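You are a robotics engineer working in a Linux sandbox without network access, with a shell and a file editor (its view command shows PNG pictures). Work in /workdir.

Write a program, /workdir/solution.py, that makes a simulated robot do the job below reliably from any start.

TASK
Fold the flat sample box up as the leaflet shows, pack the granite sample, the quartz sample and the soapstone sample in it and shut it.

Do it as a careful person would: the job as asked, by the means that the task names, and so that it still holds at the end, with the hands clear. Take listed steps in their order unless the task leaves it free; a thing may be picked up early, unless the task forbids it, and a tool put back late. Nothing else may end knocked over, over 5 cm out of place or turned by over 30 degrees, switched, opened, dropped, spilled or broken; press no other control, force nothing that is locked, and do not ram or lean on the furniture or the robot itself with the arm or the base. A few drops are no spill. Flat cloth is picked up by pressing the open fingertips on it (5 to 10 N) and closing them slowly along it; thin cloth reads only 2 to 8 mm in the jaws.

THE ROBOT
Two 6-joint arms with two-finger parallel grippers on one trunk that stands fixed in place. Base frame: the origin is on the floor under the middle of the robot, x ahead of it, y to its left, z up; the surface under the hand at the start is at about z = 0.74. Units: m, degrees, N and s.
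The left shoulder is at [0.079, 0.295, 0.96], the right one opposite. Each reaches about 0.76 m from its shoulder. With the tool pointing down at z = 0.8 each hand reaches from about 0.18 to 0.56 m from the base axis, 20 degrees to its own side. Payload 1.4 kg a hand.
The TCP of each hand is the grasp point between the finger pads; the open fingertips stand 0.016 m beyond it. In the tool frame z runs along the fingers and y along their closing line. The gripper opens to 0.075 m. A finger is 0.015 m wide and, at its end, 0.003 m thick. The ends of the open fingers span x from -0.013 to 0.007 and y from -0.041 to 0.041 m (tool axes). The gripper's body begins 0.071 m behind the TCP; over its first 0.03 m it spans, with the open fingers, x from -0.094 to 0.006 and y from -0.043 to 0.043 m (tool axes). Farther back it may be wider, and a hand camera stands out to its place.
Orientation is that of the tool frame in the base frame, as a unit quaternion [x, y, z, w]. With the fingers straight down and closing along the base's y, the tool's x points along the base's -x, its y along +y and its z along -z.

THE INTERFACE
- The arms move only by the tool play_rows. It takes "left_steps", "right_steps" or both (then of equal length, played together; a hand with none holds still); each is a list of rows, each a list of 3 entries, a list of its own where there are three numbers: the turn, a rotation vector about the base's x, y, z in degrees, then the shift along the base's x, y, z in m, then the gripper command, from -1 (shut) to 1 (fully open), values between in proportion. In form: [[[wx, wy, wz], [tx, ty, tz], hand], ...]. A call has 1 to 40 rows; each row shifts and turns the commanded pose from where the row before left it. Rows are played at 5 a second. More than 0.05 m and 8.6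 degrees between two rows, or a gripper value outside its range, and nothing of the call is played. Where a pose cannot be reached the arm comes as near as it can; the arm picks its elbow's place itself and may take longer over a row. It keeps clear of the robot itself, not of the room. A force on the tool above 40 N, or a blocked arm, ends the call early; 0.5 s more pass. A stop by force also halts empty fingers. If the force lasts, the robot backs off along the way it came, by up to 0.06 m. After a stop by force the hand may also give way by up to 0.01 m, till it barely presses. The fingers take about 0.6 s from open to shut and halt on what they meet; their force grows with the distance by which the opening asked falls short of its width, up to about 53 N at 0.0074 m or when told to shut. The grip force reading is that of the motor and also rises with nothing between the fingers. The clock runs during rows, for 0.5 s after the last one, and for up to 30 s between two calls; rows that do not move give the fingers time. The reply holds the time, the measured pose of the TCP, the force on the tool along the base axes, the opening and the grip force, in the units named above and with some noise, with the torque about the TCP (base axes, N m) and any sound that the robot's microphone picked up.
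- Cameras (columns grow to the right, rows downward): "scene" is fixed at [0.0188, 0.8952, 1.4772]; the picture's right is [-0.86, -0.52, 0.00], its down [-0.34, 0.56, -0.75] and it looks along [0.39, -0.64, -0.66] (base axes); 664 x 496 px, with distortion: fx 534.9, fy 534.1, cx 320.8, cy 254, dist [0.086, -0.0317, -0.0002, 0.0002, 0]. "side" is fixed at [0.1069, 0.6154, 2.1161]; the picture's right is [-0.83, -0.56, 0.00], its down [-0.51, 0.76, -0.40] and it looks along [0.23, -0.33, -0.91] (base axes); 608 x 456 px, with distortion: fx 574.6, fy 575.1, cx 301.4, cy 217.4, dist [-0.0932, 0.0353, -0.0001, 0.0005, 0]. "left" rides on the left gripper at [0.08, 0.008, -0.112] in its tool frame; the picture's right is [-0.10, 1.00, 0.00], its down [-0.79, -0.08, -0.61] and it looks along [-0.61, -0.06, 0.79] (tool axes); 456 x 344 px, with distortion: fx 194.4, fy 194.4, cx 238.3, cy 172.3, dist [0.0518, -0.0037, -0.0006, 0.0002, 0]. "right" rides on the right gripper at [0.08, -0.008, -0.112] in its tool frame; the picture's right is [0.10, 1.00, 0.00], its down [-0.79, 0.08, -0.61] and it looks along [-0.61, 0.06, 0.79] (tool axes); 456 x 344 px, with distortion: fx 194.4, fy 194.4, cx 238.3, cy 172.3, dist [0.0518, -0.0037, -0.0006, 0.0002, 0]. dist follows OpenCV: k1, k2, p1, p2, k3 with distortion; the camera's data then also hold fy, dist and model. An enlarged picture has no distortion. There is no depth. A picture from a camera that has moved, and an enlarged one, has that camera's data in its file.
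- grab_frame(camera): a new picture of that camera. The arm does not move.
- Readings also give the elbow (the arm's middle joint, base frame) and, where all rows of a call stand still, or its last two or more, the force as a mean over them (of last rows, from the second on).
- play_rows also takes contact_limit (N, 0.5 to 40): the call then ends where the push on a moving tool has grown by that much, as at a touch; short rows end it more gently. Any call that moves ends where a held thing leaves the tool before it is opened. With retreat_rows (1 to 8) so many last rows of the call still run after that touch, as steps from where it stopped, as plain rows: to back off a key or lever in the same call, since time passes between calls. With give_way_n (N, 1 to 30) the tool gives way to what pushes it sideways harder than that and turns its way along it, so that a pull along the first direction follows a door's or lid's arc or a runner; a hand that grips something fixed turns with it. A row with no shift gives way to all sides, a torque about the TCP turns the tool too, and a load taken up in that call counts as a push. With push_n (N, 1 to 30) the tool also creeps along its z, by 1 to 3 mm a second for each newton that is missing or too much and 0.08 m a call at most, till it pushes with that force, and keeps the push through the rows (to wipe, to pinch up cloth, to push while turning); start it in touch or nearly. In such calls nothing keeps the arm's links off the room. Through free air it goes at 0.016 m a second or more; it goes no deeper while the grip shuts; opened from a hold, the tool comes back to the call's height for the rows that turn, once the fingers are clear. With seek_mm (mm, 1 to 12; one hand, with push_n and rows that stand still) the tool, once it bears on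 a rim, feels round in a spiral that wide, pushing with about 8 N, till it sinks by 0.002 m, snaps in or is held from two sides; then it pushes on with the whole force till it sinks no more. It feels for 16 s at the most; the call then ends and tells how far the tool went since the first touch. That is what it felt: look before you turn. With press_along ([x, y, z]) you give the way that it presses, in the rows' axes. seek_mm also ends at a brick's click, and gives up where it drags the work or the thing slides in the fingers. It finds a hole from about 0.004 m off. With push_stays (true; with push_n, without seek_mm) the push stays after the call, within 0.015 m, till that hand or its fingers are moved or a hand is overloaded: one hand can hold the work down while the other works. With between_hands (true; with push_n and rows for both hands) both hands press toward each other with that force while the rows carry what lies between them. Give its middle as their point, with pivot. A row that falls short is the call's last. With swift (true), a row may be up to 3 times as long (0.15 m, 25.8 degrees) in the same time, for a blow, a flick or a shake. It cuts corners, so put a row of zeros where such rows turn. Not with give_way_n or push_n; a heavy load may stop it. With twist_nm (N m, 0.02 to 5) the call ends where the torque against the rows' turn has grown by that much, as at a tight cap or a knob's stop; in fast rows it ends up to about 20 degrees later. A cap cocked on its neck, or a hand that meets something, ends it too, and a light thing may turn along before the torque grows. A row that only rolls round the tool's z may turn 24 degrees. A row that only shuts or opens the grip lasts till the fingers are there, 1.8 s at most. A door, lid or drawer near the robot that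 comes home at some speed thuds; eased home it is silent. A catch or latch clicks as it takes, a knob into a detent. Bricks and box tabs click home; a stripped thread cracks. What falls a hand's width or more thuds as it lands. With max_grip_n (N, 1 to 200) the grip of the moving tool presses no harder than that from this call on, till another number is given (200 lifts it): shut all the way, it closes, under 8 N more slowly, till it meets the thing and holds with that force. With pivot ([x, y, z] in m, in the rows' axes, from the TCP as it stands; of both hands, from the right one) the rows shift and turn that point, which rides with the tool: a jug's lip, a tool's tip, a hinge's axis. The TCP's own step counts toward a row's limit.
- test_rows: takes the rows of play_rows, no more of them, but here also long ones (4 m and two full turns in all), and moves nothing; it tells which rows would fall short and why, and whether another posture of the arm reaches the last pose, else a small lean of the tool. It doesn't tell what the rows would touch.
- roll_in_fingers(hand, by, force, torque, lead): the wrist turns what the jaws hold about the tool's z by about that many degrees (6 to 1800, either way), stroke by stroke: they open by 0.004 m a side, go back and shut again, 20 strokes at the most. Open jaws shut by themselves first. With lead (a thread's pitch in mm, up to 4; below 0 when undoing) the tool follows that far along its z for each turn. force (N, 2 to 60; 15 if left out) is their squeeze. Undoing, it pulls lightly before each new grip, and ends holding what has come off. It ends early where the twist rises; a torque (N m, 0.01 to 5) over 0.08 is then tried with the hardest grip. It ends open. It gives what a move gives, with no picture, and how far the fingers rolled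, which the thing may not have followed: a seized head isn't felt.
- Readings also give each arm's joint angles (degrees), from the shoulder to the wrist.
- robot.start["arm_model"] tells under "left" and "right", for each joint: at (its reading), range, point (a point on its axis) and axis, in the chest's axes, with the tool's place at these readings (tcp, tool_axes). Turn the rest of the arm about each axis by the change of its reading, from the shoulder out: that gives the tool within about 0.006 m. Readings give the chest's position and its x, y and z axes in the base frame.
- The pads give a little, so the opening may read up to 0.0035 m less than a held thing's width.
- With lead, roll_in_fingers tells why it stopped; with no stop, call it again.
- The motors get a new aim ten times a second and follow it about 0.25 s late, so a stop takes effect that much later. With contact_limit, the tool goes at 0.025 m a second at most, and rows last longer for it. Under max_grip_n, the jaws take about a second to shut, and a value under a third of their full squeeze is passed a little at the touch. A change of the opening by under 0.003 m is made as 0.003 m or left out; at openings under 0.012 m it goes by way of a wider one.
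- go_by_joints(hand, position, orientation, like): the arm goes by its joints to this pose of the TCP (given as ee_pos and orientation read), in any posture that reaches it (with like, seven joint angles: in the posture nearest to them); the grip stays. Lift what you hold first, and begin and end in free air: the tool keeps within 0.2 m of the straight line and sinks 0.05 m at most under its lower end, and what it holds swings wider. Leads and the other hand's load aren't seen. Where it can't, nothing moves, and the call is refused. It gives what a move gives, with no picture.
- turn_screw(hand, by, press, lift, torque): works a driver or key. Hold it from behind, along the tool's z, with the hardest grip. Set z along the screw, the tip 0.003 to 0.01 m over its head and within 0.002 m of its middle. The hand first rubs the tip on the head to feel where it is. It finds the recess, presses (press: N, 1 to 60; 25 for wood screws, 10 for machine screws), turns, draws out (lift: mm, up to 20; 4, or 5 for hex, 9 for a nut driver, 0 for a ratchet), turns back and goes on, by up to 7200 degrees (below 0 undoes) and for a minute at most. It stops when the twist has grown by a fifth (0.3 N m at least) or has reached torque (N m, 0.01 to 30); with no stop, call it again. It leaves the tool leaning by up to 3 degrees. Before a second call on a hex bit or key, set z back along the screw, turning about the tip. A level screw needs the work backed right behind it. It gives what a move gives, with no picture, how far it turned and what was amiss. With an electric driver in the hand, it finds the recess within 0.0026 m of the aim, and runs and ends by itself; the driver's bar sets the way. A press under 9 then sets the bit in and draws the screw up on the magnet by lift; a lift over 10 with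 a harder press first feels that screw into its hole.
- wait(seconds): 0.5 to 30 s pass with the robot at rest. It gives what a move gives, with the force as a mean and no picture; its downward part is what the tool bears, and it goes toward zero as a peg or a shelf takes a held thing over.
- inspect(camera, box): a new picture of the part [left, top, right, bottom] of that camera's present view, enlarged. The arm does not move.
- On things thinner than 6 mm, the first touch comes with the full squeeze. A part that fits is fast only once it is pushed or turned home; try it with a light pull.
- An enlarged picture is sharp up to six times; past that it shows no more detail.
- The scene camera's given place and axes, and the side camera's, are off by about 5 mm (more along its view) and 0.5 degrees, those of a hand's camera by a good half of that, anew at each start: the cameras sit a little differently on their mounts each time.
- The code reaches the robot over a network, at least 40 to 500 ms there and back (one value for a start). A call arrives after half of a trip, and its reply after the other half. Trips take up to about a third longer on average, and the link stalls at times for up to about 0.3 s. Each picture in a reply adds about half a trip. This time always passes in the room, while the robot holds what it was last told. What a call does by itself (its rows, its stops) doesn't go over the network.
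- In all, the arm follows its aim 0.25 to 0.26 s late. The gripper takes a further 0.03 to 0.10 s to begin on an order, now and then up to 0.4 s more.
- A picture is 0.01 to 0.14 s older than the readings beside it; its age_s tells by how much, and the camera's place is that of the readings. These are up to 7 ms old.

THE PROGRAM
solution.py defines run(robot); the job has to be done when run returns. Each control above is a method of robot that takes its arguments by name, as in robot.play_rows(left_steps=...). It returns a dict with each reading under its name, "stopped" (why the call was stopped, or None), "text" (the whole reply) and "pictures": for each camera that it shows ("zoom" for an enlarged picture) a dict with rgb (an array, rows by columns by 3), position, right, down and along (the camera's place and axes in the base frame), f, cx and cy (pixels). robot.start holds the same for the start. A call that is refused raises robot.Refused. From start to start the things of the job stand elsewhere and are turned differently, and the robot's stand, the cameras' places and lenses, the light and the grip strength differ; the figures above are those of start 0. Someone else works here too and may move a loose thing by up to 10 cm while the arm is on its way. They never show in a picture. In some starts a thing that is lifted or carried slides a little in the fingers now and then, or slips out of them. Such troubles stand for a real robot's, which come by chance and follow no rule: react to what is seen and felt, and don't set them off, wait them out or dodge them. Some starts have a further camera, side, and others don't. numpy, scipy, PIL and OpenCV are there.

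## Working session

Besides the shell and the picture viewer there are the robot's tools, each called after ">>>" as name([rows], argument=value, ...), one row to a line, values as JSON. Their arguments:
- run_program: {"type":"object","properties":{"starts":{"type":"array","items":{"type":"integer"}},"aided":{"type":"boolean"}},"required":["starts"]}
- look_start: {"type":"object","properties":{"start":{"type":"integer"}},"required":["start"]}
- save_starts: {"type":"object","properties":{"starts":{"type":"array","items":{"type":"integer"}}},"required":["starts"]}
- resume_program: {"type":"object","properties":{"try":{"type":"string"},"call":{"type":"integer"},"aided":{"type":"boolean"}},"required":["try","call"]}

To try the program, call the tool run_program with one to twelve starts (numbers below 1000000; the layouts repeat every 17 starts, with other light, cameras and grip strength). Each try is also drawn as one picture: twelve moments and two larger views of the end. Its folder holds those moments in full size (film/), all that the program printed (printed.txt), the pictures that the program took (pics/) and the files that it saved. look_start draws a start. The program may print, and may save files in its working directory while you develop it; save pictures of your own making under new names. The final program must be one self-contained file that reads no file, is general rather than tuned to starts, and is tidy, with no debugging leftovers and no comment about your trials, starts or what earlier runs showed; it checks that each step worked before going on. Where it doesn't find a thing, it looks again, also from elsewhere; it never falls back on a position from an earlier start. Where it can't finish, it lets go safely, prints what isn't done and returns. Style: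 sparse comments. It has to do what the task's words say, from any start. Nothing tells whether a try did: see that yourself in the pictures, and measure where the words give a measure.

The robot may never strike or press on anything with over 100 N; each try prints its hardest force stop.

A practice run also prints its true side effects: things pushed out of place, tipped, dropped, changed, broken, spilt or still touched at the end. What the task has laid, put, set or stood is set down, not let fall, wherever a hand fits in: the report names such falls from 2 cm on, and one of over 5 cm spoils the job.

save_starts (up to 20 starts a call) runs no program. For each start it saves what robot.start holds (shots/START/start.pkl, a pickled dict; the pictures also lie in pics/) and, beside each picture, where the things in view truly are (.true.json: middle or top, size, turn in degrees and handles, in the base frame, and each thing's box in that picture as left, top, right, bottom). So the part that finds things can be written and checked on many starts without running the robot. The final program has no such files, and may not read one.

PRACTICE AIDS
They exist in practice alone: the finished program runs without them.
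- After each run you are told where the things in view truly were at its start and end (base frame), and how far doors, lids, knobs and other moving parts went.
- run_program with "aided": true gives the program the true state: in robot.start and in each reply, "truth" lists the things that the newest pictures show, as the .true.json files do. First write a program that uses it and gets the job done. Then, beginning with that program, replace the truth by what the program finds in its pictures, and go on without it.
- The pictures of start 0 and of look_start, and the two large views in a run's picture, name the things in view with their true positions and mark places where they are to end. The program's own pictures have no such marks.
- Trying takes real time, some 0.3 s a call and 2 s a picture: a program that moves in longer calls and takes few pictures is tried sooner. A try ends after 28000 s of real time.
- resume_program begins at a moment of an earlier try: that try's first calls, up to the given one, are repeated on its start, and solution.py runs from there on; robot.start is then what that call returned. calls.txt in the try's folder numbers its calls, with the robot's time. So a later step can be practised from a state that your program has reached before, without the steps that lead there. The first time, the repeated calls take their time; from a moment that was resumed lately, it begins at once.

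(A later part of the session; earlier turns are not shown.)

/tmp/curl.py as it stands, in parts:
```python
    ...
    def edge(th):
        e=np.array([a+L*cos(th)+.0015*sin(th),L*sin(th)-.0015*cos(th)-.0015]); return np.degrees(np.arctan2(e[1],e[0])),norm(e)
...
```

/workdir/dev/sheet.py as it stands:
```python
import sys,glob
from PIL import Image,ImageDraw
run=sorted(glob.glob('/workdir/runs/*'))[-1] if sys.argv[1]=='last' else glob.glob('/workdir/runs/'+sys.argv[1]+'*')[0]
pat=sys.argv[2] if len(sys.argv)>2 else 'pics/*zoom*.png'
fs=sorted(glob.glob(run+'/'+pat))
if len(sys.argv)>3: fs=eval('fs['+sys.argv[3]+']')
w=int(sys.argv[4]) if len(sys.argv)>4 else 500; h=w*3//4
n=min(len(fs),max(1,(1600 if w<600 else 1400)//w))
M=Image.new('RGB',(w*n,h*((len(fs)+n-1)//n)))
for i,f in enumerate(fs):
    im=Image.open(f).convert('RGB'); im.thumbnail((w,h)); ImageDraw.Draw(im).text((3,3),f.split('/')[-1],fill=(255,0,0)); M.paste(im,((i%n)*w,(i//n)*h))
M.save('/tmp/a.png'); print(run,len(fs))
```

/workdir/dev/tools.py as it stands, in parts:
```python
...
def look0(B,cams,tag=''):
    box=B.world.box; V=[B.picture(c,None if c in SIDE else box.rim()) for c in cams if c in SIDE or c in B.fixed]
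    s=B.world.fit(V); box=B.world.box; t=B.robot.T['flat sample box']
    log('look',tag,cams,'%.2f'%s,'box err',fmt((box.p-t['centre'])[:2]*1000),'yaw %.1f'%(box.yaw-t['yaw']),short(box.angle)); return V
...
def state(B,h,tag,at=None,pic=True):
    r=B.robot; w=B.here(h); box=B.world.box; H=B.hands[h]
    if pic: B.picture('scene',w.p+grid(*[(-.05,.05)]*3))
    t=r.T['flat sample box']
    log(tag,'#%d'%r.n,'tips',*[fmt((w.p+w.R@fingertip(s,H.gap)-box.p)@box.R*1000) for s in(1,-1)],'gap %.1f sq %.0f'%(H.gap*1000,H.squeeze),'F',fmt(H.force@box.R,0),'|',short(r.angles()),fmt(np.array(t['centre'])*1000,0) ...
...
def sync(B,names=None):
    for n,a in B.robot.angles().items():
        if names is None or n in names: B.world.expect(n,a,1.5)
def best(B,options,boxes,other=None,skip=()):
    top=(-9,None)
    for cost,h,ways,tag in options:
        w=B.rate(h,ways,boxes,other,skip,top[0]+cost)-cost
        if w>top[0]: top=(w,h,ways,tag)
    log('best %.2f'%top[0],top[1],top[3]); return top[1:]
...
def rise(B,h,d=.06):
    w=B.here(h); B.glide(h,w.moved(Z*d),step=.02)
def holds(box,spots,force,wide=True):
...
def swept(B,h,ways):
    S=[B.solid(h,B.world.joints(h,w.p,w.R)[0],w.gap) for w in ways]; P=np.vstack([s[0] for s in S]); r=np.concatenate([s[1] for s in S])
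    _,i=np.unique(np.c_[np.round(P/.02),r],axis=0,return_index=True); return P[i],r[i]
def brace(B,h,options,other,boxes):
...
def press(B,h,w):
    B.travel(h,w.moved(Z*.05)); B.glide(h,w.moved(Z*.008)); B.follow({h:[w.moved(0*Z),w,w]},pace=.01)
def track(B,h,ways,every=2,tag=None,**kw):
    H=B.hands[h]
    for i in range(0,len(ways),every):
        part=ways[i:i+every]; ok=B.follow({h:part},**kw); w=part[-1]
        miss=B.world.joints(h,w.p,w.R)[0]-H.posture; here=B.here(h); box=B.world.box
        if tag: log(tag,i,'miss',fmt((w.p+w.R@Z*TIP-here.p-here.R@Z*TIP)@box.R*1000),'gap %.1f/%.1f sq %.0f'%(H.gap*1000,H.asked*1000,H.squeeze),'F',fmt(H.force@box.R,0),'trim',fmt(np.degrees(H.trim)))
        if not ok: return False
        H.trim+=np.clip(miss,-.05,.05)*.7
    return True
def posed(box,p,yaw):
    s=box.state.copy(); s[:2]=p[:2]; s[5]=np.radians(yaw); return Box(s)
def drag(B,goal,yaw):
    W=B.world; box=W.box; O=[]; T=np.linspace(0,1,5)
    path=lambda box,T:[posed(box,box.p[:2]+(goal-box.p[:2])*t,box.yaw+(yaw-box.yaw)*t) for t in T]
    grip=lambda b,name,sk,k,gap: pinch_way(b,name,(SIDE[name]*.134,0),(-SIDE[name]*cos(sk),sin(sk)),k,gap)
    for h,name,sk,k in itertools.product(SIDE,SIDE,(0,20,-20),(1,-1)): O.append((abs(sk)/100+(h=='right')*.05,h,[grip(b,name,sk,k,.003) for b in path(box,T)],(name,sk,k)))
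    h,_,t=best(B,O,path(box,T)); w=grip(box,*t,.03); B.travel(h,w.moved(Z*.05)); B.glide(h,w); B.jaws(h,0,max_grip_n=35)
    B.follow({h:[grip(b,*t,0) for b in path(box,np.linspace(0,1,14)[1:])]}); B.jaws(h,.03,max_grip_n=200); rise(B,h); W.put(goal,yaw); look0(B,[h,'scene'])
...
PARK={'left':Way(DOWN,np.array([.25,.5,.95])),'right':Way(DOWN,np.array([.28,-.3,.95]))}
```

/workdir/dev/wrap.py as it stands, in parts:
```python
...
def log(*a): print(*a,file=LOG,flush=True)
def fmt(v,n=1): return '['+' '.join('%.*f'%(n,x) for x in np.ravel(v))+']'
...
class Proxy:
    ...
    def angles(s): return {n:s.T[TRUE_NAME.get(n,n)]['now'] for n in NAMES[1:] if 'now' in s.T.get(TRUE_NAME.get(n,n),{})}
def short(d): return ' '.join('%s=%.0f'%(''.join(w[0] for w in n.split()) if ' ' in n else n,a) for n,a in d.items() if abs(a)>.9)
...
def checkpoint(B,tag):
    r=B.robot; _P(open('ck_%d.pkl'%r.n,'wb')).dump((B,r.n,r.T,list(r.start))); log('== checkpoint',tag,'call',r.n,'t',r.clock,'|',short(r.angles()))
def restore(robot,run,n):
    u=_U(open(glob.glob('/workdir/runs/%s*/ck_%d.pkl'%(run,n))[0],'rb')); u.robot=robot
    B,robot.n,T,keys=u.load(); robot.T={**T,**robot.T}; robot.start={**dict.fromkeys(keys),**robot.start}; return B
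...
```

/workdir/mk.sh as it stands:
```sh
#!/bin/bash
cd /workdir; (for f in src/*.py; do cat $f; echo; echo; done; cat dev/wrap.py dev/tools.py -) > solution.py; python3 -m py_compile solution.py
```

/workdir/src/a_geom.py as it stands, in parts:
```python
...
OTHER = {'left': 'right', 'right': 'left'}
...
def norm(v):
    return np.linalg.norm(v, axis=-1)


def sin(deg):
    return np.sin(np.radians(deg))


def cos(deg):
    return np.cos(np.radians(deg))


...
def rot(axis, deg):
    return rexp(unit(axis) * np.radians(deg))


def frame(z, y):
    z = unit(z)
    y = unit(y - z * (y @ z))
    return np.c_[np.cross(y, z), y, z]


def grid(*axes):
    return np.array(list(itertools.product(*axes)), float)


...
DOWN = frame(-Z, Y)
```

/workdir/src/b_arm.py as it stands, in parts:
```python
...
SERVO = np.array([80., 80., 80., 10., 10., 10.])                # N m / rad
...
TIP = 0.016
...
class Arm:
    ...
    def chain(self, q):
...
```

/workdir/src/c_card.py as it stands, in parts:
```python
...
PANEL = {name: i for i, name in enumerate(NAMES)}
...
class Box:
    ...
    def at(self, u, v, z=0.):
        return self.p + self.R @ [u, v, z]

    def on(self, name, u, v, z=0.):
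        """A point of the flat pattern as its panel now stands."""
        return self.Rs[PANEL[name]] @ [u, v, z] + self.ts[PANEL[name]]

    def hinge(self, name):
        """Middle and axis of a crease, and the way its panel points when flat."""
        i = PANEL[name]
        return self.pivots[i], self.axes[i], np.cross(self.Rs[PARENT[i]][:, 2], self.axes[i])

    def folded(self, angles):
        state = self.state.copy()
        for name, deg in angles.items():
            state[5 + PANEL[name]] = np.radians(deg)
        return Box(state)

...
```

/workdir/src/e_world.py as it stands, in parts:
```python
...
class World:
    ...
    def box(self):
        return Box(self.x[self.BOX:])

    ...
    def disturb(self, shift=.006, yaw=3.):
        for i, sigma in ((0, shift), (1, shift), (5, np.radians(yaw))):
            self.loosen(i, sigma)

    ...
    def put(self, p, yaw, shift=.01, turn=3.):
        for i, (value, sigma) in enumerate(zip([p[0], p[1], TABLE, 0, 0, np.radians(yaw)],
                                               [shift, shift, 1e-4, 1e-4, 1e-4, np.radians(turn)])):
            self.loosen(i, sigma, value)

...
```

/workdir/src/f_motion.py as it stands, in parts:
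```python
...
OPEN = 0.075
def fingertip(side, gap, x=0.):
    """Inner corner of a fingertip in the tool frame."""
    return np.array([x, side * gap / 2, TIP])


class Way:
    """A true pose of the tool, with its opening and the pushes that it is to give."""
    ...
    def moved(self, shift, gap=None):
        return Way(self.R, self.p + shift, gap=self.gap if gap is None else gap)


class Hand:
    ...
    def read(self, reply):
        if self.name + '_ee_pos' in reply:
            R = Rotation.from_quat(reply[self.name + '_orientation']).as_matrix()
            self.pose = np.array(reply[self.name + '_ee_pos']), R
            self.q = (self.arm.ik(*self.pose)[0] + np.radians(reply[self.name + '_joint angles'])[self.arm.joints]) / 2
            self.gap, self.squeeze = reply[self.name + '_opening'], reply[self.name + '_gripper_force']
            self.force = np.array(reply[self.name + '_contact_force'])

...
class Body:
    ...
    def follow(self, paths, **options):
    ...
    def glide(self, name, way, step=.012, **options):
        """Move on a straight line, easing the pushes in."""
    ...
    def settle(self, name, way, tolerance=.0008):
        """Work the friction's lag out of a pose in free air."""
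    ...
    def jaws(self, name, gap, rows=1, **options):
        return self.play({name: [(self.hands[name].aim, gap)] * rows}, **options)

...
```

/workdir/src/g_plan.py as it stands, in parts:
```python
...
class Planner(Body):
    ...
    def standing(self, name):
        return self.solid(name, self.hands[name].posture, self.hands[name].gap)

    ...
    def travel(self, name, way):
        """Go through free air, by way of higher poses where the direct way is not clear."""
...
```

```bash
cd /workdir; sed 's/np.float64//g' $(ls -d runs/* | tail -1)/log.txt
```

```text
brace right 0.96 ((0.05), (-0.15), 10, 120, 1) 185 0.1s
left front ear ((0.7953447462724137), (-30, 0))
look  ['left'] 0.90 box err [0.8 -0.5] yaw -0.5 left=82 lfe=-7 lbe=88 right=82 rfe=-8 rbe=87
   #145 play_rows   {'left hand out of reach, approached as far as the arm can': "row 4 (row 4: the arm would meet the robot's body; short by 0.004 m and 0.0 degrees)"}
ear 0 miss [8.7 -0.2 1.0] gap 27.4/27.4 sq 0 F [-5 -2 2] trim [-0.1 -0.3 -0.3 0.0 0.6 0.3]
ear 6 miss [6.1 9.1 -2.8] gap 47.7/47.9 sq 0 F [-4 -6 3] trim [-0.3 -0.5 -0.4 -1.1 0.6 0.1]
ear 12 miss [-5.2 -6.1 1.9] gap 17.4/17.5 sq 1 F [0 -1 -0] trim [-0.5 -0.6 -0.1 -2.4 2.3 0.5]
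over #152 tips [-77.6 -45.1 18.1] [-95.0 -45.2 17.8] gap 17.4 sq 1 F [0 -1 -0] | left=85 lfe=162 lbe=88 right=82 rfe=-8 rbe=87 [368 243 742] -23.0 0
done left front ear #156 tips [-48.2 -91.3 74.4] [-89.6 -91.5 71.0] gap 41.5 sq 0 F [-0 -0 -2] | left=80 lfe=92 lbe=88 right=82 rfe=-8 rbe=87 [368 243 742] -23.0 0
brace right 0.17 ((0.0), (-0.15), 25, 30, -1) 184 0.1s
brace right 0.56 ((0.0), (-0.15), 25, 30, -1) 184 0.1s
brace right 0.92 ((0.0), (-0.15), 25, 30, -1) 184 0.0s
right front ear (0.8, (-30, 0))
look  ['left'] 0.53 box err [-8.5 -0.0] yaw 2.6 left=82 lfe=85 lbe=88 right=81 rfe=-8 rbe=87
ear 0 miss [-12.3 0.3 -3.5] gap 26.8/27.4 sq 0 F [6 -2 0] trim [-0.2 -0.1 -0.2 0.0 0.6 0.2]
ear 6 miss [-7.4 10.8 -5.3] gap 48.4/47.9 sq 0 F [4 -5 0] trim [-0.3 0.2 -0.0 1.4 0.2 0.5]
ear 12 miss [5.5 -3.6 3.0] gap 16.0/17.5 sq 1 F [-3 -4 1] trim [-0.7 0.3 0.4 1.8 1.8 0.6]
over #169 tips [94.0 -47.6 16.7] [78.0 -47.6 17.0] gap 16.0 sq 1 F [-3 -4 1] | left=80 lfe=92 lbe=88 right=89 rfe=162 rbe=87 [360 248 742] -20.0 0
done right front ear #173 tips [83.6 -83.7 58.6] [42.8 -84.8 62.4] gap 41.0 sq 0 F [-3 -2 -1] | front=-2 left=80 lfe=92 lbe=88 right=86 rfe=93 rbe=87 [359 249 742] -20.0 0
== checkpoint ears call 174 t 323.6 | front=-1 left=80 lfe=92 lbe=88 right=86 rfe=93 rbe=87
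```

```bash
cd /workdir; cat >> dev/tools.py <<'E'
DEPTH={'left':.0428,'right':.0428,'left wing':.034,'right wing':.034,'flap':.034,'inner':.0447}
def pry_edge(name,th):
    L=DEPTH[name]; a=OPEN-.006-L
    e=np.array([a+L*cos(th)+.0015*sin(th),L*sin(th)-.0015*cos(th)-.0015]); return np.degrees(np.arctan2(e[1],e[0])),norm(e)
def pry_way(box,name,along,skew,k,tau,gap,up=0,N=0,T=0*Z,ask=None,seat=0,P=0):
    piv,ax,out=box.folded({'top':0} if name=='inner' else {}).hinge(name); piv=piv+ax*along-out*.003*(name=='inner'); a=OPEN-.006-DEPTH[name]
    R=rot(ax,tau)@rot(out,skew)@frame(-Z,k*out); x=.007*np.sign(-R[2,0])*min(1,abs(skew)/3)
    inner,outer=fingertip(-k,gap,x),fingertip(k,gap,x)
    return Way(R,piv-out*a+Z*(.0015+up),at=inner+[0,-k*.003*np.clip(tau/5,0,1),0],gap=gap if ask is None else ask,pushes=[(inner,-Z*N-T),(outer,T-Z*seat-out*P)])
def pry(B,h,name,t,stages=((36,13),(78,13))):
    W=B.world; H=B.hands[h]; robot=B.robot; edge=lambda th: pry_edge(name,th); way=lambda *a,**k: pry_way(box,name,*t,*a,**k); box=W.box
    B.travel(h,way(-2.3,OPEN,.08)); W.disturb(); look0(B,[h]); box=W.box
    B.glide(h,way(-2.3,OPEN,.015)); look0(B,[h]); box=W.box; ax=box.hinge(name)[1]; lift=lambda th,T: rot(ax,th)@Z*T
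    B.settle(h,way(-2.3,OPEN,.004))
    B.follow({h:[way(-2.3,OPEN,0,3,seat=3),way(-2.3,OPEN,0,16,seat=8)]},pace=.01)
    rest=0; top=0
    for goal,squeeze in stages:
        for attempt in range(3):
            g0=edge(rest)[0]+2.3
            B.jaws(h,0,max_grip_n=squeeze+(0,-3,2)[attempt]); seen=[(H.gap,H.squeeze)]; th=rest
            while th<goal:
                ths=th+np.arange(1,7); ways=[way(edge(t)[0]-g0,edge(t)[1]*cos(g0),0,25,lift(t,6*min(1,(t-rest)/4)),0,P=8*min(1,(t-rest)/6)) for t in ths]
                B.follow({h:ways},pace=.01); seen.append((H.gap,H.squeeze))
                if H.gap<seen[0][0]-(edge(rest)[1]-edge(ths[-1])[1])-.007: break
                th=ths[-1]
            top=max(top,th)
            state(B,h,'top'); B.follow({h:[way(edge(th)[0]-g0,OPEN,0,18)]},max_grip_n=200)
            B.follow({h:[way(t,OPEN,0,12) for t in np.linspace(edge(th)[0]-g0,-2.3,4)[1:]]+[way(-2.3,OPEN,0,16,seat=6)]})
            state(B,h,'%s stage %d got %d %s'%(name,goal,th,' '.join('%.1f/%.0f'%(g*1000,s) for g,s in seen)))
            rest=robot.angles()[name]+(robot.angles()['top'] if name=='inner' else 0)
            if top>=goal-7: break
    B.follow({h:[way(-2.3,OPEN,0)]}); H.trim*=0; rise(B,h)
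def front_ways(box,sk,k,states):
    out=[];bs=[]
    for f,b,t,m,F in states:
        bx=box.folded({'front':f,'top':b/2,'inner':b/2}); R=rot(box.u,t)@rot(box.v,sk)@frame(-Z,k*box.v)
        p=bx.on('inner',0,-.161,-.002); apex=bx.on('front',0,-.1253,-.0015); n=bx.Rs[PANEL['inner']][:,2]
        g=np.clip(((p-apex)@box.v+m)/cos(t),0,OPEN)
        out.append(Way(R,p,at=fingertip(k,g),gap=g,pushes=[(fingertip(k,g),n*F)])); bs.append(bx)
    return out,bs
def keyed(keys,steps):
    keys=np.array(keys,float); return [a+(b-a)*t for a,b,n in zip(keys,keys[1:],steps) for t in np.linspace(0,1,n+1)[1:]]
E
./mk.sh <<'E'
def run(robot):
    robot=Proxy(robot); B=restore(robot,'030',174); W=B.world; t=robot.T['flat sample box']; W.put(t['centre'],t['yaw'],.002,1); sync(B)
    h='right'; o='left'; box=W.box; B.travel(o,Way(DOWN,box.at(0,.15,.12)))
    _,_,t=best(B,[(abs(sk)/50,h,[pry_way(box,'inner',0,sk,k,tau,.065) for tau in(0,20,40)],(0,sk,k)) for sk in(0,10,-10) for k in(1,-1)],[box],B.standing(o))
    pry(B,h,'inner',t); sync(B); checkpoint(B,'pried')
E
```

```text
(no output)
```

>>> resume_program(try="030_start5", call=174, aided=true)

```text
start 5: the program crashed; ended at 353 s after 14 calls; force stops 0; side effects: sample box front is still touched; sample box inner is still touched; sample box left front ear is still touched; picture: runs/031_start5/film.png
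truly, at the start (base frame, m): flat sample box middle [0.427, 0.203, 0.741], turned -82.0 degrees; granite sample middle [0.448, -0.008, 0.764], turned -106.0 degrees; flat sample box inside top [0.429, 0.203, 0.743], turned -82.0 degrees; quartz sample middle [0.424, -0.082, 0.764], turned -111.0 degrees; soapstone sample middle [0.4, -0.157, 0.764], turned -107.0 degrees; stone sample board middle [0.424, -0.082, 0.747], turned -108.0 degrees; flat sample box wall top middle [0.3, 0.186, 0.741], turned to -0.0 degrees (shut 90.0, open 0.0); flat sample box inner wall middle [0.276, 0.182, 0.741], turned to 0.0 degrees (shut 90.0, open 0.0); flat sample box front wall middle [0.325, 0.189, 0.741], turned to -0.0 degrees (shut 90.0, open 0.0); flat sample box right front ear middle [0.339, 0.072, 0.741], turned to -0.0 degrees (shut 90.0, open 0.0); flat sample box right side middle [0.443, 0.086, 0.741], turned to 0.0 degrees (shut 90.0, open 0.0); flat sample box left front ear middle [0.307, 0.306, 0.741], turned to -0.0 degrees (shut 90.0, open 0.0); flat sample box left side middle [0.411, 0.32, 0.741], turned to 0.0 degrees (shut 90.0, open 0.0); flat sample box back wall middle [0.53, 0.217, 0.741], turned to -0.0 degrees (shut 90.0, open 0.0); flat sample box right back ear middle [0.545, 0.1, 0.741], turned to 0.0 degrees (shut 90.0, open 0.0); flat sample box left back ear middle [0.513, 0.334, 0.741], turned to 0.0 degrees (shut 90.0, open 0.0)
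truly, at the end (base frame, m): flat sample box middle [0.359, 0.247, 0.742], turned -20.0 degrees; granite sample middle [0.448, -0.008, 0.764], turned -106.0 degrees; flat sample box inside top [0.359, 0.248, 0.743], turned -20.0 degrees; quartz sample middle [0.424, -0.082, 0.764], turned -111.0 degrees; soapstone sample middle [0.4, -0.157, 0.764], turned -107.0 degrees; flat sample box inner wall middle [0.308, 0.104, 0.749], turned to 9.4 degrees (shut 90.0, open 0.0); flat sample box wall top middle [0.315, 0.126, 0.742], turned to 9.7 degrees (shut 90.0, open 0.0); flat sample box front wall middle [0.324, 0.149, 0.741], turned to -0.1 degrees (shut 90.0, open 0.0); flat sample box right front ear middle [0.399, 0.15, 0.765], turned to 92.9 degrees (shut 90.0, open 0.0); flat sample box left front ear middle [0.264, 0.2, 0.767], turned to 95.4 degrees (shut 90.0, open 0.0); flat sample box back wall middle [0.393, 0.344, 0.742], turned to -0.0 degrees (shut 90.0, open 0.0); flat sample box lid middle [0.426, 0.436, 0.742], turned to 0.0 degrees (shut 90.0, open 0.0); flat sample box left back ear middle [0.313, 0.347, 0.767], turned to 88.0 degrees (shut 90.0, open 0.0); flat sample box right back ear middle [0.455, 0.297, 0.764], turned to 86.6 degrees (shut 90.0, open 0.0); flat sample box right side middle [0.451, 0.214, 0.763], turned to 86.4 degrees (shut 90.0, open 0.0); flat sample box left side middle [0.264, 0.28, 0.763], turned to 80.0 degrees (shut 90.0, open 0.0)
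truly, parts that move: flat sample box wall top turns from 90 (shut) to 0 (open) degrees: -0 at the start, -0.1 to 9.7 on the way, 9.7 at the end; flat sample box inner wall turns from 90 (shut) to 0 (open) degrees: 0 at the start, 0 to 9.4 on the way, 9.4 at the end; flat sample box front wall turns from 90 (shut) to 0 (open) degrees: -0 at the start, -1.6 to -0 on the way, -0.1 at the end; flat sample box right front ear turns from 90 (shut) to 0 (open) degrees: -0 at the start, -8.5 to 162.6 on the way, 92.9 at the end; flat sample box right side turns from 90 (shut) to 0 (open) degrees: 0 at the start, 0 to 92.3 on the way, 86.4 at the end; flat sample box left front ear turns from 90 (shut) to 0 (open) degrees: -0 at the start, -8.3 to 162.5 on the way, 95.4 at the end; flat sample box left side turns from 90 (shut) to 0 (open) degrees: 0 at the start, 0 to 92.3 on the way, 80 at the end; flat sample box back wall turns from 90 (shut) to 0 (open) degrees: -0 at the start, -0.2 to 0.2 on the way, -0 at the end
Traceback (most recent call last):
  File "solution.py", line 1014, in run
    pry(B,h,'inner',t); sync(B); checkpoint(B,'pried')
    ~~~^^^^^^^^^^^^^^^
  File "solution.py", line 990, in pry
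    B.follow({h:ways},pace=.01); seen.append((H.gap,H.squeeze))
    ~~~~~~~~^^^^^^^^^^^^^^^^^^^
  File "solution.py", line 703, in follow
    raise Trouble('the %s hand cannot reach its work' % name)
<run_path>.Trouble: the right hand cannot reach its work
```

```bash
cd /workdir; sed 's/np.float64//g' $(ls -d runs/* | tail -1)/log.txt
```

```text
best -8.74 right (0, 10, 1)
look  ['right'] 0.59 box err [-0.9 -1.0] yaw -0.3 front=-1 left=80 lfe=92 lbe=88 right=87 rfe=94 rbe=87
look  ['right'] 0.73 box err [-1.0 -1.0] yaw -0.4 front=-1 left=79 lfe=92 lbe=88 right=87 rfe=94 rbe=87
```

```bash
cd /workdir; ./mk.sh <<'E'
def run(robot):
    robot=Proxy(robot); B=restore(robot,'030',174); W=B.world; t=robot.T['flat sample box']; W.put(t['centre'],t['yaw'],.002,1); sync(B)
    h='left'; o='right'; box=W.box; B.travel(o,PARK[o])
    al=lambda k: .02*np.sign(pry_way(box,'inner',0,0,k,0,.07).R[:,0]@box.hinge('inner')[1])
    _,_,t=best(B,[(abs(sk)/50,h,[pry_way(box,'inner',al(k),sk,k,tau,.065) for tau in(0,20,40)],(al(k),sk,k)) for sk in(0,10,-10) for k in(1,-1)],[box],B.standing(o))
    pry(B,h,'inner',t); sync(B); checkpoint(B,'pried')
    W.disturb(); look0(B,[h]); box=W.box; b0=box.angle['top']+box.angle['inner']; h,o=o,h
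    K=[(0,b0,30,.012,0),(15,b0+12,30,.012,4),(90,75,30,.012,7),(90,110,15,.005,10),(90,140,6,.001,5),(90,172,2,-.001,0)]
    O=[]
    for sk,k in itertools.product((0,15,-15),(1,-1)):
        ways,bs=front_ways(box,sk,k,K); O.append((abs(sk)/100,h,ways,(sk,k)))
    _,ways,t=best(B,O,bs); w=brace(B,o,holds(box,grid((-.04,0,.04),(0,.03)),25,False),swept(B,h,ways),[box]); press(B,o,w)
    w=front_ways(box,*t,K[:1])[0][0].moved(-box.v*.025-Z*.005); B.travel(h,w.moved(Z*.05)); W.disturb(.002,.5); look0(B,[h]); box=W.box
    w=front_ways(box,*t,K[:1])[0][0].moved(-box.v*.025-Z*.005); B.settle(h,w,.002); checkpoint(B,'ready')
    for a,b,n in zip(K,K[1:],(4,14,6,6,6)):
        ways=front_ways(box,*t,keyed([a,b],[n]))[0]
        track(B,h,ways,2,'fr',pace=.012); state(B,h,str(b)); checkpoint(B,'')
E
```

```text
(no output)
```

>>> resume_program(try="030_start5", call=174, aided=true)

```text
start 5: the program crashed; ended at 462 s after 75 calls; force stops 0; side effects: sample box is still touched; picture: runs/032_start5/film.png
truly, at the start (base frame, m): flat sample box middle [0.427, 0.203, 0.741], turned -82.0 degrees; granite sample middle [0.448, -0.008, 0.764], turned -106.0 degrees; flat sample box inside top [0.429, 0.203, 0.743], turned -82.0 degrees; quartz sample middle [0.424, -0.082, 0.764], turned -111.0 degrees; soapstone sample middle [0.4, -0.157, 0.764], turned -107.0 degrees; stone sample board middle [0.424, -0.082, 0.747], turned -108.0 degrees; flat sample box wall top middle [0.3, 0.186, 0.741], turned to -0.0 degrees (shut 90.0, open 0.0); flat sample box inner wall middle [0.276, 0.182, 0.741], turned to 0.0 degrees (shut 90.0, open 0.0); flat sample box front wall middle [0.325, 0.189, 0.741], turned to -0.0 degrees (shut 90.0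, open 0.0); flat sample box right front ear middle [0.339, 0.072, 0.741], turned to -0.0 degrees (shut 90.0, open 0.0); flat sample box right side middle [0.443, 0.086, 0.741], turned to 0.0 degrees (shut 90.0, open 0.0); flat sample box left front ear middle [0.307, 0.306, 0.741], turned to -0.0 degrees (shut 90.0, open 0.0); flat sample box left side middle [0.411, 0.32, 0.741], turned to 0.0 degrees (shut 90.0, open 0.0); flat sample box back wall middle [0.53, 0.217, 0.741], turned to -0.0 degrees (shut 90.0, open 0.0); flat sample box right back ear middle [0.545, 0.1, 0.741], turned to 0.0 degrees (shut 90.0, open 0.0); flat sample box left back ear middle [0.513, 0.334, 0.741], turned to 0.0 degrees (shut 90.0, open 0.0)
truly, at the end (base frame, m): flat sample box middle [0.368, 0.265, 0.741], turned -21.0 degrees; granite sample middle [0.448, -0.008, 0.764], turned -106.0 degrees; flat sample box inside top [0.369, 0.267, 0.743], turned -21.0 degrees; quartz sample middle [0.424, -0.082, 0.764], turned -111.0 degrees; soapstone sample middle [0.4, -0.157, 0.764], turned -107.0 degrees; flat sample box front wall middle [0.332, 0.169, 0.744], turned to 6.8 degrees (shut 90.0, open 0.0); flat sample box wall top middle [0.323, 0.146, 0.747], turned to 8.4 degrees (shut 90.0, open 0.0); flat sample box left front ear middle [0.272, 0.219, 0.767], turned to 91.7 degrees (shut 90.0, open 0.0); flat sample box back wall middle [0.405, 0.362, 0.742], turned to 0.1 degrees (shut 90.0, open 0.0); flat sample box right front ear middle [0.407, 0.168, 0.765], turned to 93.0 degrees (shut 90.0, open 0.0); flat sample box inner wall middle [0.316, 0.129, 0.763], turned to 28.7 degrees (shut 90.0, open 0.0); flat sample box left back ear middle [0.325, 0.366, 0.767],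 turned to 87.8 degrees (shut 90.0, open 0.0); flat sample box right back ear middle [0.465, 0.314, 0.764], turned to 86.2 degrees (shut 90.0, open 0.0); flat sample box left side middle [0.275, 0.301, 0.763], turned to 80.0 degrees (shut 90.0, open 0.0); flat sample box right side middle [0.46, 0.231, 0.763], turned to 86.4 degrees (shut 90.0, open 0.0); flat sample box lid middle [0.44, 0.453, 0.742], turned to -0.1 degrees (shut 90.0, open 0.0)
truly, parts that move: flat sample box wall top turns from 90 (shut) to 0 (open) degrees: -0 at the start, -0 to 22.7 on the way, 8.4 at the end; flat sample box inner wall turns from 90 (shut) to 0 (open) degrees: 0 at the start, 0 to 56.7 on the way, 28.7 at the end; flat sample box front wall turns from 90 (shut) to 0 (open) degrees: -0 at the start, -3.2 to 22.2 on the way, 6.8 at the end; flat sample box right front ear turns from 90 (shut) to 0 (open) degrees: -0 at the start, -0 to 98.4 on the way, 93 at the end; flat sample box right side turns from 90 (shut) to 0 (open) degrees: 0 at the start, 0 to 90.5 on the way, 86.4 at the end; flat sample box left front ear turns from 90 (shut) to 0 (open) degrees: -0 at the start, -0 to 92.3 on the way, 91.7 at the end; flat sample box left side turns from 90 (shut) to 0 (open) degrees: 0 at the start, 0 to 80 on the way, 80 at the end; flat sample box back wall turns from 90 (shut) to 0 (open) degrees: -0 at the start, -0 to 0.2 on the way, 0.1 at the end
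Traceback (most recent call last):
  File "solution.py", line 1026, in run
    track(B,h,ways,2,'fr',pace=.012); state(B,h,str(b)); checkpoint(B,'')
    ~~~~~^^^^^^^^^^^^^^^^^^^^^^^^^^^
  File "solution.py", line 940, in track
    part=ways[i:i+every]; ok=B.follow({h:part},**kw); w=part[-1]
                             ~~~~~~~~^^^^^^^^^^^^^^^
  File "solution.py", line 703, in follow
    raise Trouble('the %s hand cannot reach its work' % name)
<run_path>.Trouble: the right hand cannot reach its work
```

```bash
cd /workdir; sed 's/np.float64//g' $(ls -d runs/* | tail -1)/log.txt;  python3 dev/sheet.py last 'pics/*zoom*.png' '-6:' 520
```

```text
best 1.00 left ((0.02), 0, -1)
look  ['left'] 0.49 box err [-0.8 -0.3] yaw -0.0 top=1 left=80 lfe=93 lbe=88 right=87 rfe=93 rbe=87
look  ['left'] 0.52 box err [-0.6 -0.5] yaw -0.1 top=1 inner=1 left=80 lfe=93 lbe=88 right=87 rfe=93 rbe=87
top #192 tips [-17.3 -109.5 7.6] [-17.5 -168.6 32.8] gap 64.2 sq 9 F [-1 -6 28] | top=21 inner=19 left=80 lfe=92 lbe=88 right=86 rfe=93 rbe=87 [358 245 742] -20.0 0
inner stage 36 got 36 68.3/13 68.0/11 67.6/10 67.1/16 66.3/11 65.3/14 64.2/9 #195 tips [-17.5 -109.3 6.7] [-16.6 -184.2 5.3] gap 74.9 sq 0 F [-3 1 28] | top=5 inner=4 left=80 lfe=92 lbe=88 right=86 rfe=93 rbe=87 [358 245 742] -20.0 0
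top #206 tips [-17.3 -119.7 8.4] [-17.7 -159.6 39.2] gap 50.4 sq 10 F [-1 -11 24] | top=18 inner=49 left=80 lfe=92 lbe=88 right=86 rfe=93 rbe=87 [358 242 742] -20.0 0
inner stage 78 got 56 67.6/11 67.0/8 66.3/13 65.5/10 64.4/12 62.7/11 60.6/9 57.3/10 54.0/9 50.4/10 #209 tips [-12.7 -118.6 6.9] [-11.8 -192.8 7.7] gap 74.2 sq 0 F [-3 -2 28] | top=7 inner=21 left=80 lfe=92 lbe=88 right=86 rfe=92 rbe=86 [363 255 742] -20.0 0
top #220 tips [-13.3 -116.9 8.9] [-13.8 -144.5 29.3] gap 34.3 sq 8 F [-3 -10 25] | top=10 inner=57 left=80 lfe=92 lbe=88 right=87 rfe=94 rbe=86 [364 263 742] -19.0 0
inner stage 78 got 81 46.9/6 41.1/6 38.2/13 38.0/12 37.4/9 37.3/8 37.1/6 34.8/11 34.6/9 34.3/8 #223 tips [-12.3 -113.1 6.8] [-11.4 -187.8 6.1] gap 74.7 sq 0 F [-3 -3 28] | front=-3 top=3 inner=28 left=80 lfe=92 lbe=88 right=86 rfe=93 rbe=86 [368 264 743] -21.0 0
== checkpoint pried call 225 t 426.2 | front=-1 top=7 inner=28 left=80 lfe=92 lbe=88 right=86 rfe=93 rbe=86
look  ['left'] 0.53 box err [-4.3 -3.1] yaw 0.3 front=1 top=8 inner=30 left=80 lfe=91 lbe=88 right=87 rfe=93 rbe=87
best -1.74 right (-15, -1)
brace left 0.92 ((0.0), (0.03), 25, 270, -1) 335 0.1s
look  ['right'] 0.45 box err [-4.2 -3.6] yaw 0.3 top=8 inner=29 left=79 lfe=91 lbe=88 right=87 rfe=93 rbe=87
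== checkpoint ready call 232 t 441.6 | top=7 inner=28 left=80 lfe=92 lbe=88 right=86 rfe=93 rbe=86
fr 0 miss [-1.8 0.6 0.7] gap 0.0/0.0 sq 39 F [-1 -4 -1] trim [0.0 0.0 0.0 0.0 0.0 0.0]
fr 2 miss [-1.1 -9.1 -6.0] gap 0.0/0.0 sq 39 F [0 -5 -3] trim [0.1 -0.1 -0.1 0.3 -0.1 -0.1]
(15, (49.456865861572986), 30, 0.012, 4) #235 tips [1.1 -133.9 48.6] [1.1 -133.9 48.6] gap 0.0 sq 39 F [0 -5 -3] | front=16 top=19 inner=48 left=80 lfe=92 lbe=88 right=86 rfe=93 rbe=86 [368 265 741] -21.0 0
== checkpoint  call 235 t 445.2 | front=16 top=19 inner=48 left=80 lfe=92 lbe=88 right=86 rfe=93 rbe=86
fr 0 miss [-0.2 -4.6 -1.6] gap 0.0/1.5 sq 39 F [-0 -6 -2] trim [0.2 -0.1 0.2 1.6 -0.1 -0.1]
fr 2 miss [3.6 -17.9 -14.1] gap 11.1/11.5 sq 0 F [1 -5 0] trim [0.3 -0.1 0.0 2.7 0.2 0.1]
fr 4 miss [4.7 -3.7 1.9] gap 22.1/21.7 sq 0 F [1 -5 1] trim [0.3 0.2 0.7 4.5 1.1 0.5]
fr 6 miss [4.0 7.4 11.9] gap 30.9/31.5 sq 0 F [1 -4 2] trim [0.2 -0.0 0.8 5.0 1.9 0.8]
fr 8 miss [4.4 13.9 17.2] gap 39.8/40.1 sq 0 F [0 -4 1] trim [0.1 -0.4 0.3 4.5 2.6 0.9]
fr 10 miss [2.4 18.3 19.7] gap 46.8/47.2 sq 0 F [0 -3 1] trim [-0.0 -1.0 -0.3 3.2 3.2 0.7]
fr 12 miss [1.9 20.0 19.3] gap 51.2/52.3 sq 0 F [-0 -1 1] trim [-0.1 -1.6 -0.9 1.2 3.6 0.4]
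(90, 75, 30, 0.012, 7) #243 tips [-2.2 -115.5 16.5] [-1.6 -69.2 38.2] gap 51.2 sq 0 F [-0 -1 1] | front=7 top=8 inner=29 left=80 lfe=92 lbe=88 right=86 rfe=93 rbe=86 [368 265 741] -21.0 0
== checkpoint  call 243 t 453.9 | front=7 top=8 inner=29 left=80 lfe=92 lbe=88 right=86 rfe=93 rbe=86
fr 0 miss [0.7 20.8 18.9] gap 48.2/49.5 sq 0 F [1 -6 2] trim [-0.1 -2.2 -1.4 -0.8 3.9 -0.1]
fr 2 miss [0.6 18.8 15.5] gap 45.2/45.8 sq 0 F [0 -3 1] trim [-0.1 -2.7 -2.2 -2.7 4.1 -0.5]
fr 4 miss [-0.4 17.8 12.8] gap 41.2/41.4 sq 0 F [0 -7 -0] trim [-0.0 -3.2 -2.9 -4.7 4.3 -0.9]
(90, 110, 15, 0.005, 10) #247 tips [0.2 -106.0 18.4] [0.6 -65.6 26.2] gap 41.2 sq 0 F [0 -7 -0] | front=7 top=8 inner=29 left=80 lfe=92 lbe=88 right=86 rfe=93 rbe=86 [368 265 741] -21.0 0
== checkpoint  call 247 t 458.1 | front=7 top=8 inner=29 left=80 lfe=92 lbe=88 right=86 rfe=93 rbe=86
fr 0 miss [-3.7 1.5 -6.5] gap 38.2/37.9 sq 0 F [0 -8 1] trim [0.1 -3.7 -3.4 -6.7 4.4 -1.2]
fr 2 miss [-5.5 -8.6 -15.6] gap 35.2/33.7 sq 0 F [0 1 0] trim [0.2 -3.0 -3.9 -6.7 3.9 -1.5]
/workdir/runs/032_start5 6
```

View /tmp/a.png

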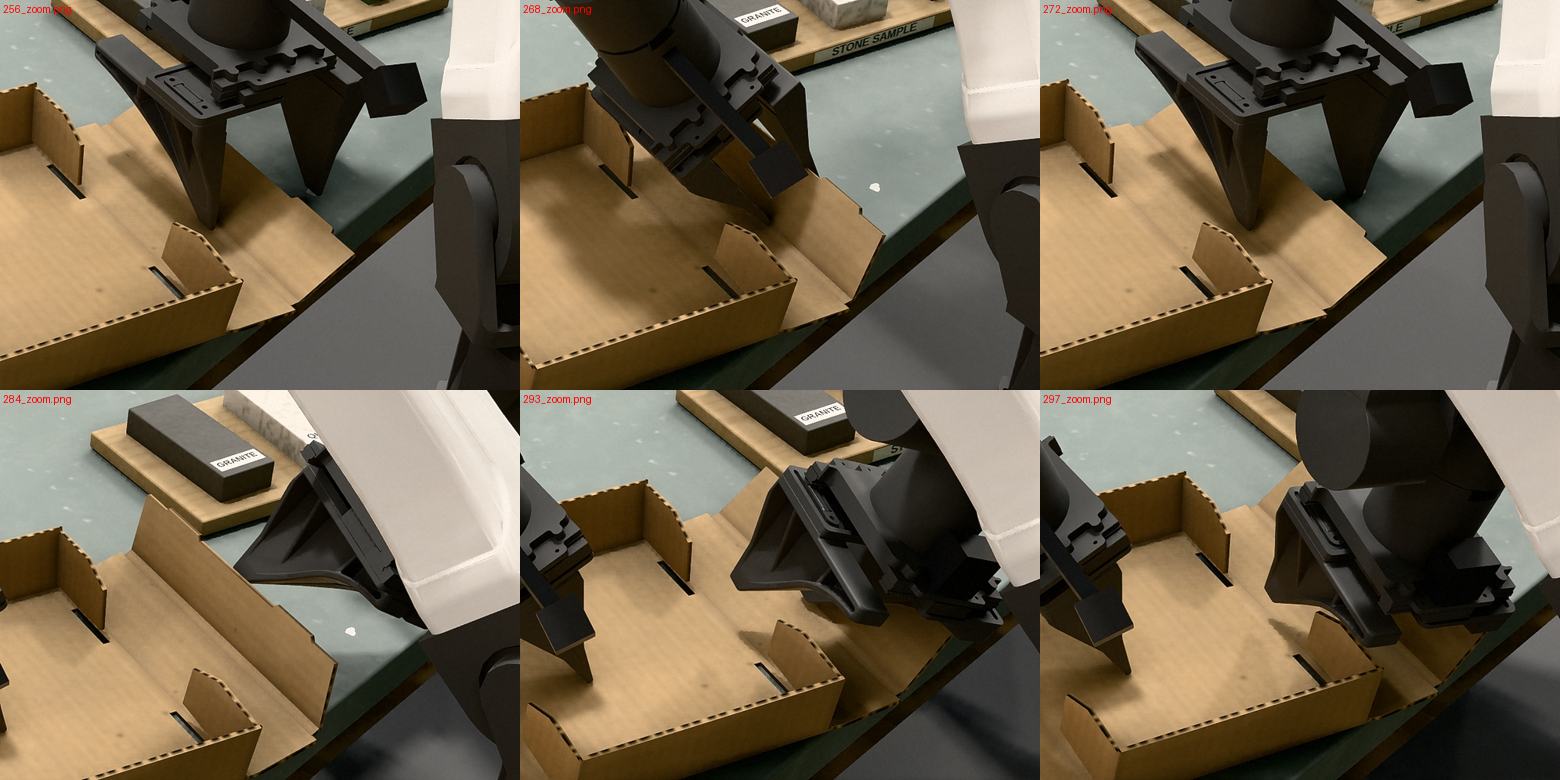

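```bash
cd /workdir; python3 - <<'E'
s=open('dev/tools.py').read()
a=s.index('def track('); b=s.index('def posed(')
s=s[:a]+'''def track(B,h,ways,every=2,tag=None,extra=None,most=6,gain=.6,**kw):
    H=B.hands[h]; extra=np.zeros(3) if extra is None else extra
    for i in range(0,len(ways),every):
        part=[Way(w.R,w.p,gap=w.gap,pushes=list(w.pushes)+[(Z*TIP,extra)]) for w in ways[i:i+every]]; ok=B.follow({h:part},**kw); w=part[-1]
        here=B.here(h); box=B.world.box; miss=w.p+w.R@Z*TIP-here.p-here.R@Z*TIP
        if tag: log(tag,i,'miss',fmt(miss@box.R*1000),'gap %.1f/%.1f sq %.0f'%(H.gap*1000,H.asked*1000,H.squeeze),'extra',fmt(extra@box.R),short({n:a for n,a in B.robot.angles().items() if n in WATCH}))
        if not ok: log('not ok')
        p,R,P,A=H.arm.chain(H.q); J=np.cross(A,p+R@Z*TIP-P)
        extra=extra+gain*np.linalg.solve(J.T@(J/SERVO[:,None]),miss); extra*=min(1,most/max(norm(extra),1e-9))
    return extra
WATCH=('front','top','inner')
'''+s[b:]
s+='''
def plane_ways(box,sk,k,side,keys):
    out=[]
    for v,z,t,g,fv,fz,av in keys:
        R=rot(box.u,t)@rot(box.v,sk)@frame(-Z,k*box.v); at=fingertip(side*k,g/1000)
        out.append(Way(R,box.at(0,v/1000,z/1000),at=at,gap=g/1000,pushes=[(at,box.R@[0,fv,fz]),(fingertip(-side*k,g/1000),box.v*av)]))
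    return out
def arc(angles,t,g,F): return [(-81.5-37*cos(a)-1.5*sin(a),1.5+37*sin(a)-1.5*cos(a),t,g,F(a)*sin(a),F(a)*cos(a),0) for a in angles]
def over(b,r,t,m):
    H2=np.array([-81.5+6*sin(b/2),45.3+6*cos(b/2)]); d=np.array([sin(b),cos(b)]); n=np.array([cos(b),-sin(b)]); p=H2+r*d-1.5*n
    g=max(0,(p[0]+83+m)/cos(t)); F=5*(.25*b-4)/(r+3)*n+2*d*(b<100); zA=p[1]-g*sin(t)
    av=max(0,(230-(F[0]*p[1]-F[1]*(p[0]+81.5)))/max(zA,30))*(m<4)
    return (*p,t,g,*F,av)
LIFT=[(-182,1.2,24,55,0,-3,0),(-173,1.2,24,55,4.5,-2,0),(-172,6,24,55,4.5,.5,0),(-170,18,24,55,4.3,.6,0),(-163,32,24,55,4,.3,0)]
UNDER=[LIFT[-1],(-150,22,27,55,2.5,0,0),(-122,9,30,55,3,0,0)]
ERECT=arc(np.arange(20,91,10),30,55,lambda a:1.5+4.2*a/90)
PUSH=arc(np.arange(40,91,10),32,0,lambda a:5.7*(a-40)/50)
ROUND=[PUSH[-1],(-83,45,32,0,5,1,0),(-80,52,32,8,4.5,0,0),over(45,8,32,10),over(68,16,32,10),over(90,22,30,10),over(105,27,23,3),over(125,30,13,0),over(150,32,5,0),over(170,33,2,-1)]
'''
open('dev/tools.py','w').write(s)
E
cat > /tmp/front.py <<'E'
def front_plan(B,h):
    box=B.world.box; O=[]
    F=lambda f,b: box.folded({'front':f,'top':b/2,'inner':b/2}); bs=[F(0,0),F(22,43),F(90,25),F(90,90),F(90,170)]
    for sk,k in itertools.product((0,12,-12),(1,-1)):
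        O.append((abs(sk)/100,h,plane_ways(box,sk,k,-1,[LIFT[0],UNDER[-1],ERECT[-1]])+plane_ways(box,sk,k,1,[ROUND[5],ROUND[-1]]),(sk,k)))
    _,ways,t=best(B,O,bs); return t,brace(B,OTHER[h],holds(box,grid((-.04,0,.04),(0,.03)),22,False),swept(B,h,ways),[box])
def erect(B,h,t):
    W=B.world; w=plane_ways(W.box,*t,-1,[(-185,8,24,55,0,0,0)])[0]; B.travel(h,w.moved(Z*.05)); W.disturb(.002,.5); look0(B,[h]); box=W.box
    B.settle(h,plane_ways(box,*t,-1,[(-184,5,24,55,0,0,0)])[0],.001); checkpoint(B,'ready')
    track(B,h,plane_ways(box,*t,-1,[LIFT[0]]+keyed(LIFT,(2,2,2,2))),2,'lift',gain=0,pace=.008); state(B,h,'lifted')
    track(B,h,plane_ways(box,*t,-1,keyed(UNDER,(2,4))),2,'under',gain=0,pace=.01); state(B,h,'under')
    track(B,h,plane_ways(box,*t,-1,ERECT),2,'erect',pace=.01); state(B,h,'erect')
    B.follow({h:plane_ways(box,*t,-1,arc((75,60,45),30,55,lambda a:5*(a-45)/45)+[(-150,25,30,55,0,0,0)])}); B.hands[h].trim*=0
def roll(B,h,t):
    box=B.world.box; B.follow({h:plane_ways(box,*t,1,[(-150,45,32,40,0,0,0),(-150,25,32,0,0,0,0)])})
    e=track(B,h,plane_ways(box,*t,1,PUSH),2,'push',pace=.01); checkpoint(B,'pushed')
    track(B,h,plane_ways(box,*t,1,keyed(ROUND,(1,1,2,2,2,2,2,2,2))),2,'round',extra=e*.5,pace=.008); state(B,h,'rolled'); checkpoint(B,'rolled')
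E
(cat /tmp/front.py; cat <<'E') | ./mk.sh
def run(robot):
    robot=Proxy(robot); B=restore(robot,'030',174); W=B.world; t=robot.T['flat sample box']; W.put(t['centre'],t['yaw'],.002,1); sync(B)
    B.travel('right',PARK['right']); drag(B,np.array([.36,.225]),-22); checkpoint(B,'dragged')
    t,w=front_plan(B,'right'); press(B,'left',w); erect(B,'right',t); checkpoint(B,'erect %s'%(t,))
E
```

```text
(no output)
```

>>> resume_program(try="030_start5", call=174, aided=true)

```text
start 5: the program ran to its end; ended at 384 s after 34 calls; force stops 0; side effects: sample box is still touched; picture: runs/033_start5/film.png
truly, at the start (base frame, m): flat sample box middle [0.427, 0.203, 0.741], turned -82.0 degrees; granite sample middle [0.448, -0.008, 0.764], turned -106.0 degrees; flat sample box inside top [0.429, 0.203, 0.743], turned -82.0 degrees; quartz sample middle [0.424, -0.082, 0.764], turned -111.0 degrees; soapstone sample middle [0.4, -0.157, 0.764], turned -107.0 degrees; stone sample board middle [0.424, -0.082, 0.747], turned -108.0 degrees; flat sample box wall top middle [0.3, 0.186, 0.741], turned to -0.0 degrees (shut 90.0, open 0.0); flat sample box inner wall middle [0.276, 0.182, 0.741], turned to 0.0 degrees (shut 90.0, open 0.0); flat sample box front wall middle [0.325, 0.189, 0.741], turned to -0.0 degrees (shut 90.0, open 0.0); flat sample box right front ear middle [0.339, 0.072, 0.741], turned to -0.0 degrees (shut 90.0, open 0.0); flat sample box right side middle [0.443, 0.086, 0.741], turned to 0.0 degrees (shut 90.0, open 0.0); flat sample box left front ear middle [0.307, 0.306, 0.741], turned to -0.0 degrees (shut 90.0, open 0.0); flat sample box left side middle [0.411, 0.32, 0.741], turned to 0.0 degrees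 (shut 90.0, open 0.0); flat sample box back wall middle [0.53, 0.217, 0.741], turned to -0.0 degrees (shut 90.0, open 0.0); flat sample box right back ear middle [0.545, 0.1, 0.741], turned to 0.0 degrees (shut 90.0, open 0.0); flat sample box left back ear middle [0.513, 0.334, 0.741], turned to 0.0 degrees (shut 90.0, open 0.0)
truly, at the end (base frame, m): flat sample box middle [0.382, 0.249, 0.741], turned -26.0 degrees; granite sample middle [0.448, -0.008, 0.764], turned -106.0 degrees; flat sample box inside top [0.383, 0.25, 0.743], turned -26.0 degrees; quartz sample middle [0.424, -0.082, 0.764], turned -111.0 degrees; soapstone sample middle [0.4, -0.157, 0.764], turned -107.0 degrees; flat sample box inner wall middle [0.316, 0.111, 0.743], turned to 1.2 degrees (shut 90.0, open 0.0); flat sample box wall top middle [0.327, 0.133, 0.742], turned to 1.1 degrees (shut 90.0, open 0.0); flat sample box right back ear middle [0.483, 0.29, 0.764], turned to 83.9 degrees (shut 90.0, open 0.0); flat sample box back wall middle [0.427, 0.342, 0.742], turned to 0.0 degrees (shut 90.0, open 0.0); flat sample box right side middle [0.47, 0.206, 0.763], turned to 86.4 degrees (shut 90.0, open 0.0); flat sample box front wall middle [0.337, 0.156, 0.742], turned to 0.7 degrees (shut 90.0, open 0.0); flat sample box left back ear middle [0.348, 0.353, 0.766], turned to 88.0 degrees (shut 90.0, open 0.0); flat sample box left front ear middle [0.283, 0.211, 0.767], turned to 92.1 degrees (shut 90.0, open 0.0); flat sample box right front ear middle [0.413, 0.149, 0.765], turned to 92.8 degrees (shut 90.0, open 0.0); flat sample box left side middle [0.292, 0.292, 0.763], turned to 81.8 degrees (shut 90.0, open 0.0); flat sample box lid middle [0.469, 0.43, 0.742], turned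 to -0.0 degrees (shut 90.0, open 0.0)
truly, parts that move: flat sample box wall top turns from 90 (shut) to 0 (open) degrees: -0 at the start, -1.2 to 6.5 on the way, 1.1 at the end; flat sample box inner wall turns from 90 (shut) to 0 (open) degrees: 0 at the start, -0.9 to 6.8 on the way, 1.2 at the end; flat sample box front wall turns from 90 (shut) to 0 (open) degrees: -0 at the start, -2.4 to 8.1 on the way, 0.7 at the end; flat sample box right front ear turns from 90 (shut) to 0 (open) degrees: -0 at the start, -0 to 93 on the way, 92.8 at the end; flat sample box right side turns from 90 (shut) to 0 (open) degrees: 0 at the start, 0 to 92.4 on the way, 86.4 at the end; flat sample box left front ear turns from 90 (shut) to 0 (open) degrees: -0 at the start, -0 to 92.3 on the way, 92.1 at the end; flat sample box left side turns from 90 (shut) to 0 (open) degrees: 0 at the start, 0 to 82.3 on the way, 81.8 at the end; flat sample box back wall turns from 90 (shut) to 0 (open) degrees: -0 at the start, -0 to 2 on the way, 0 at the end
```

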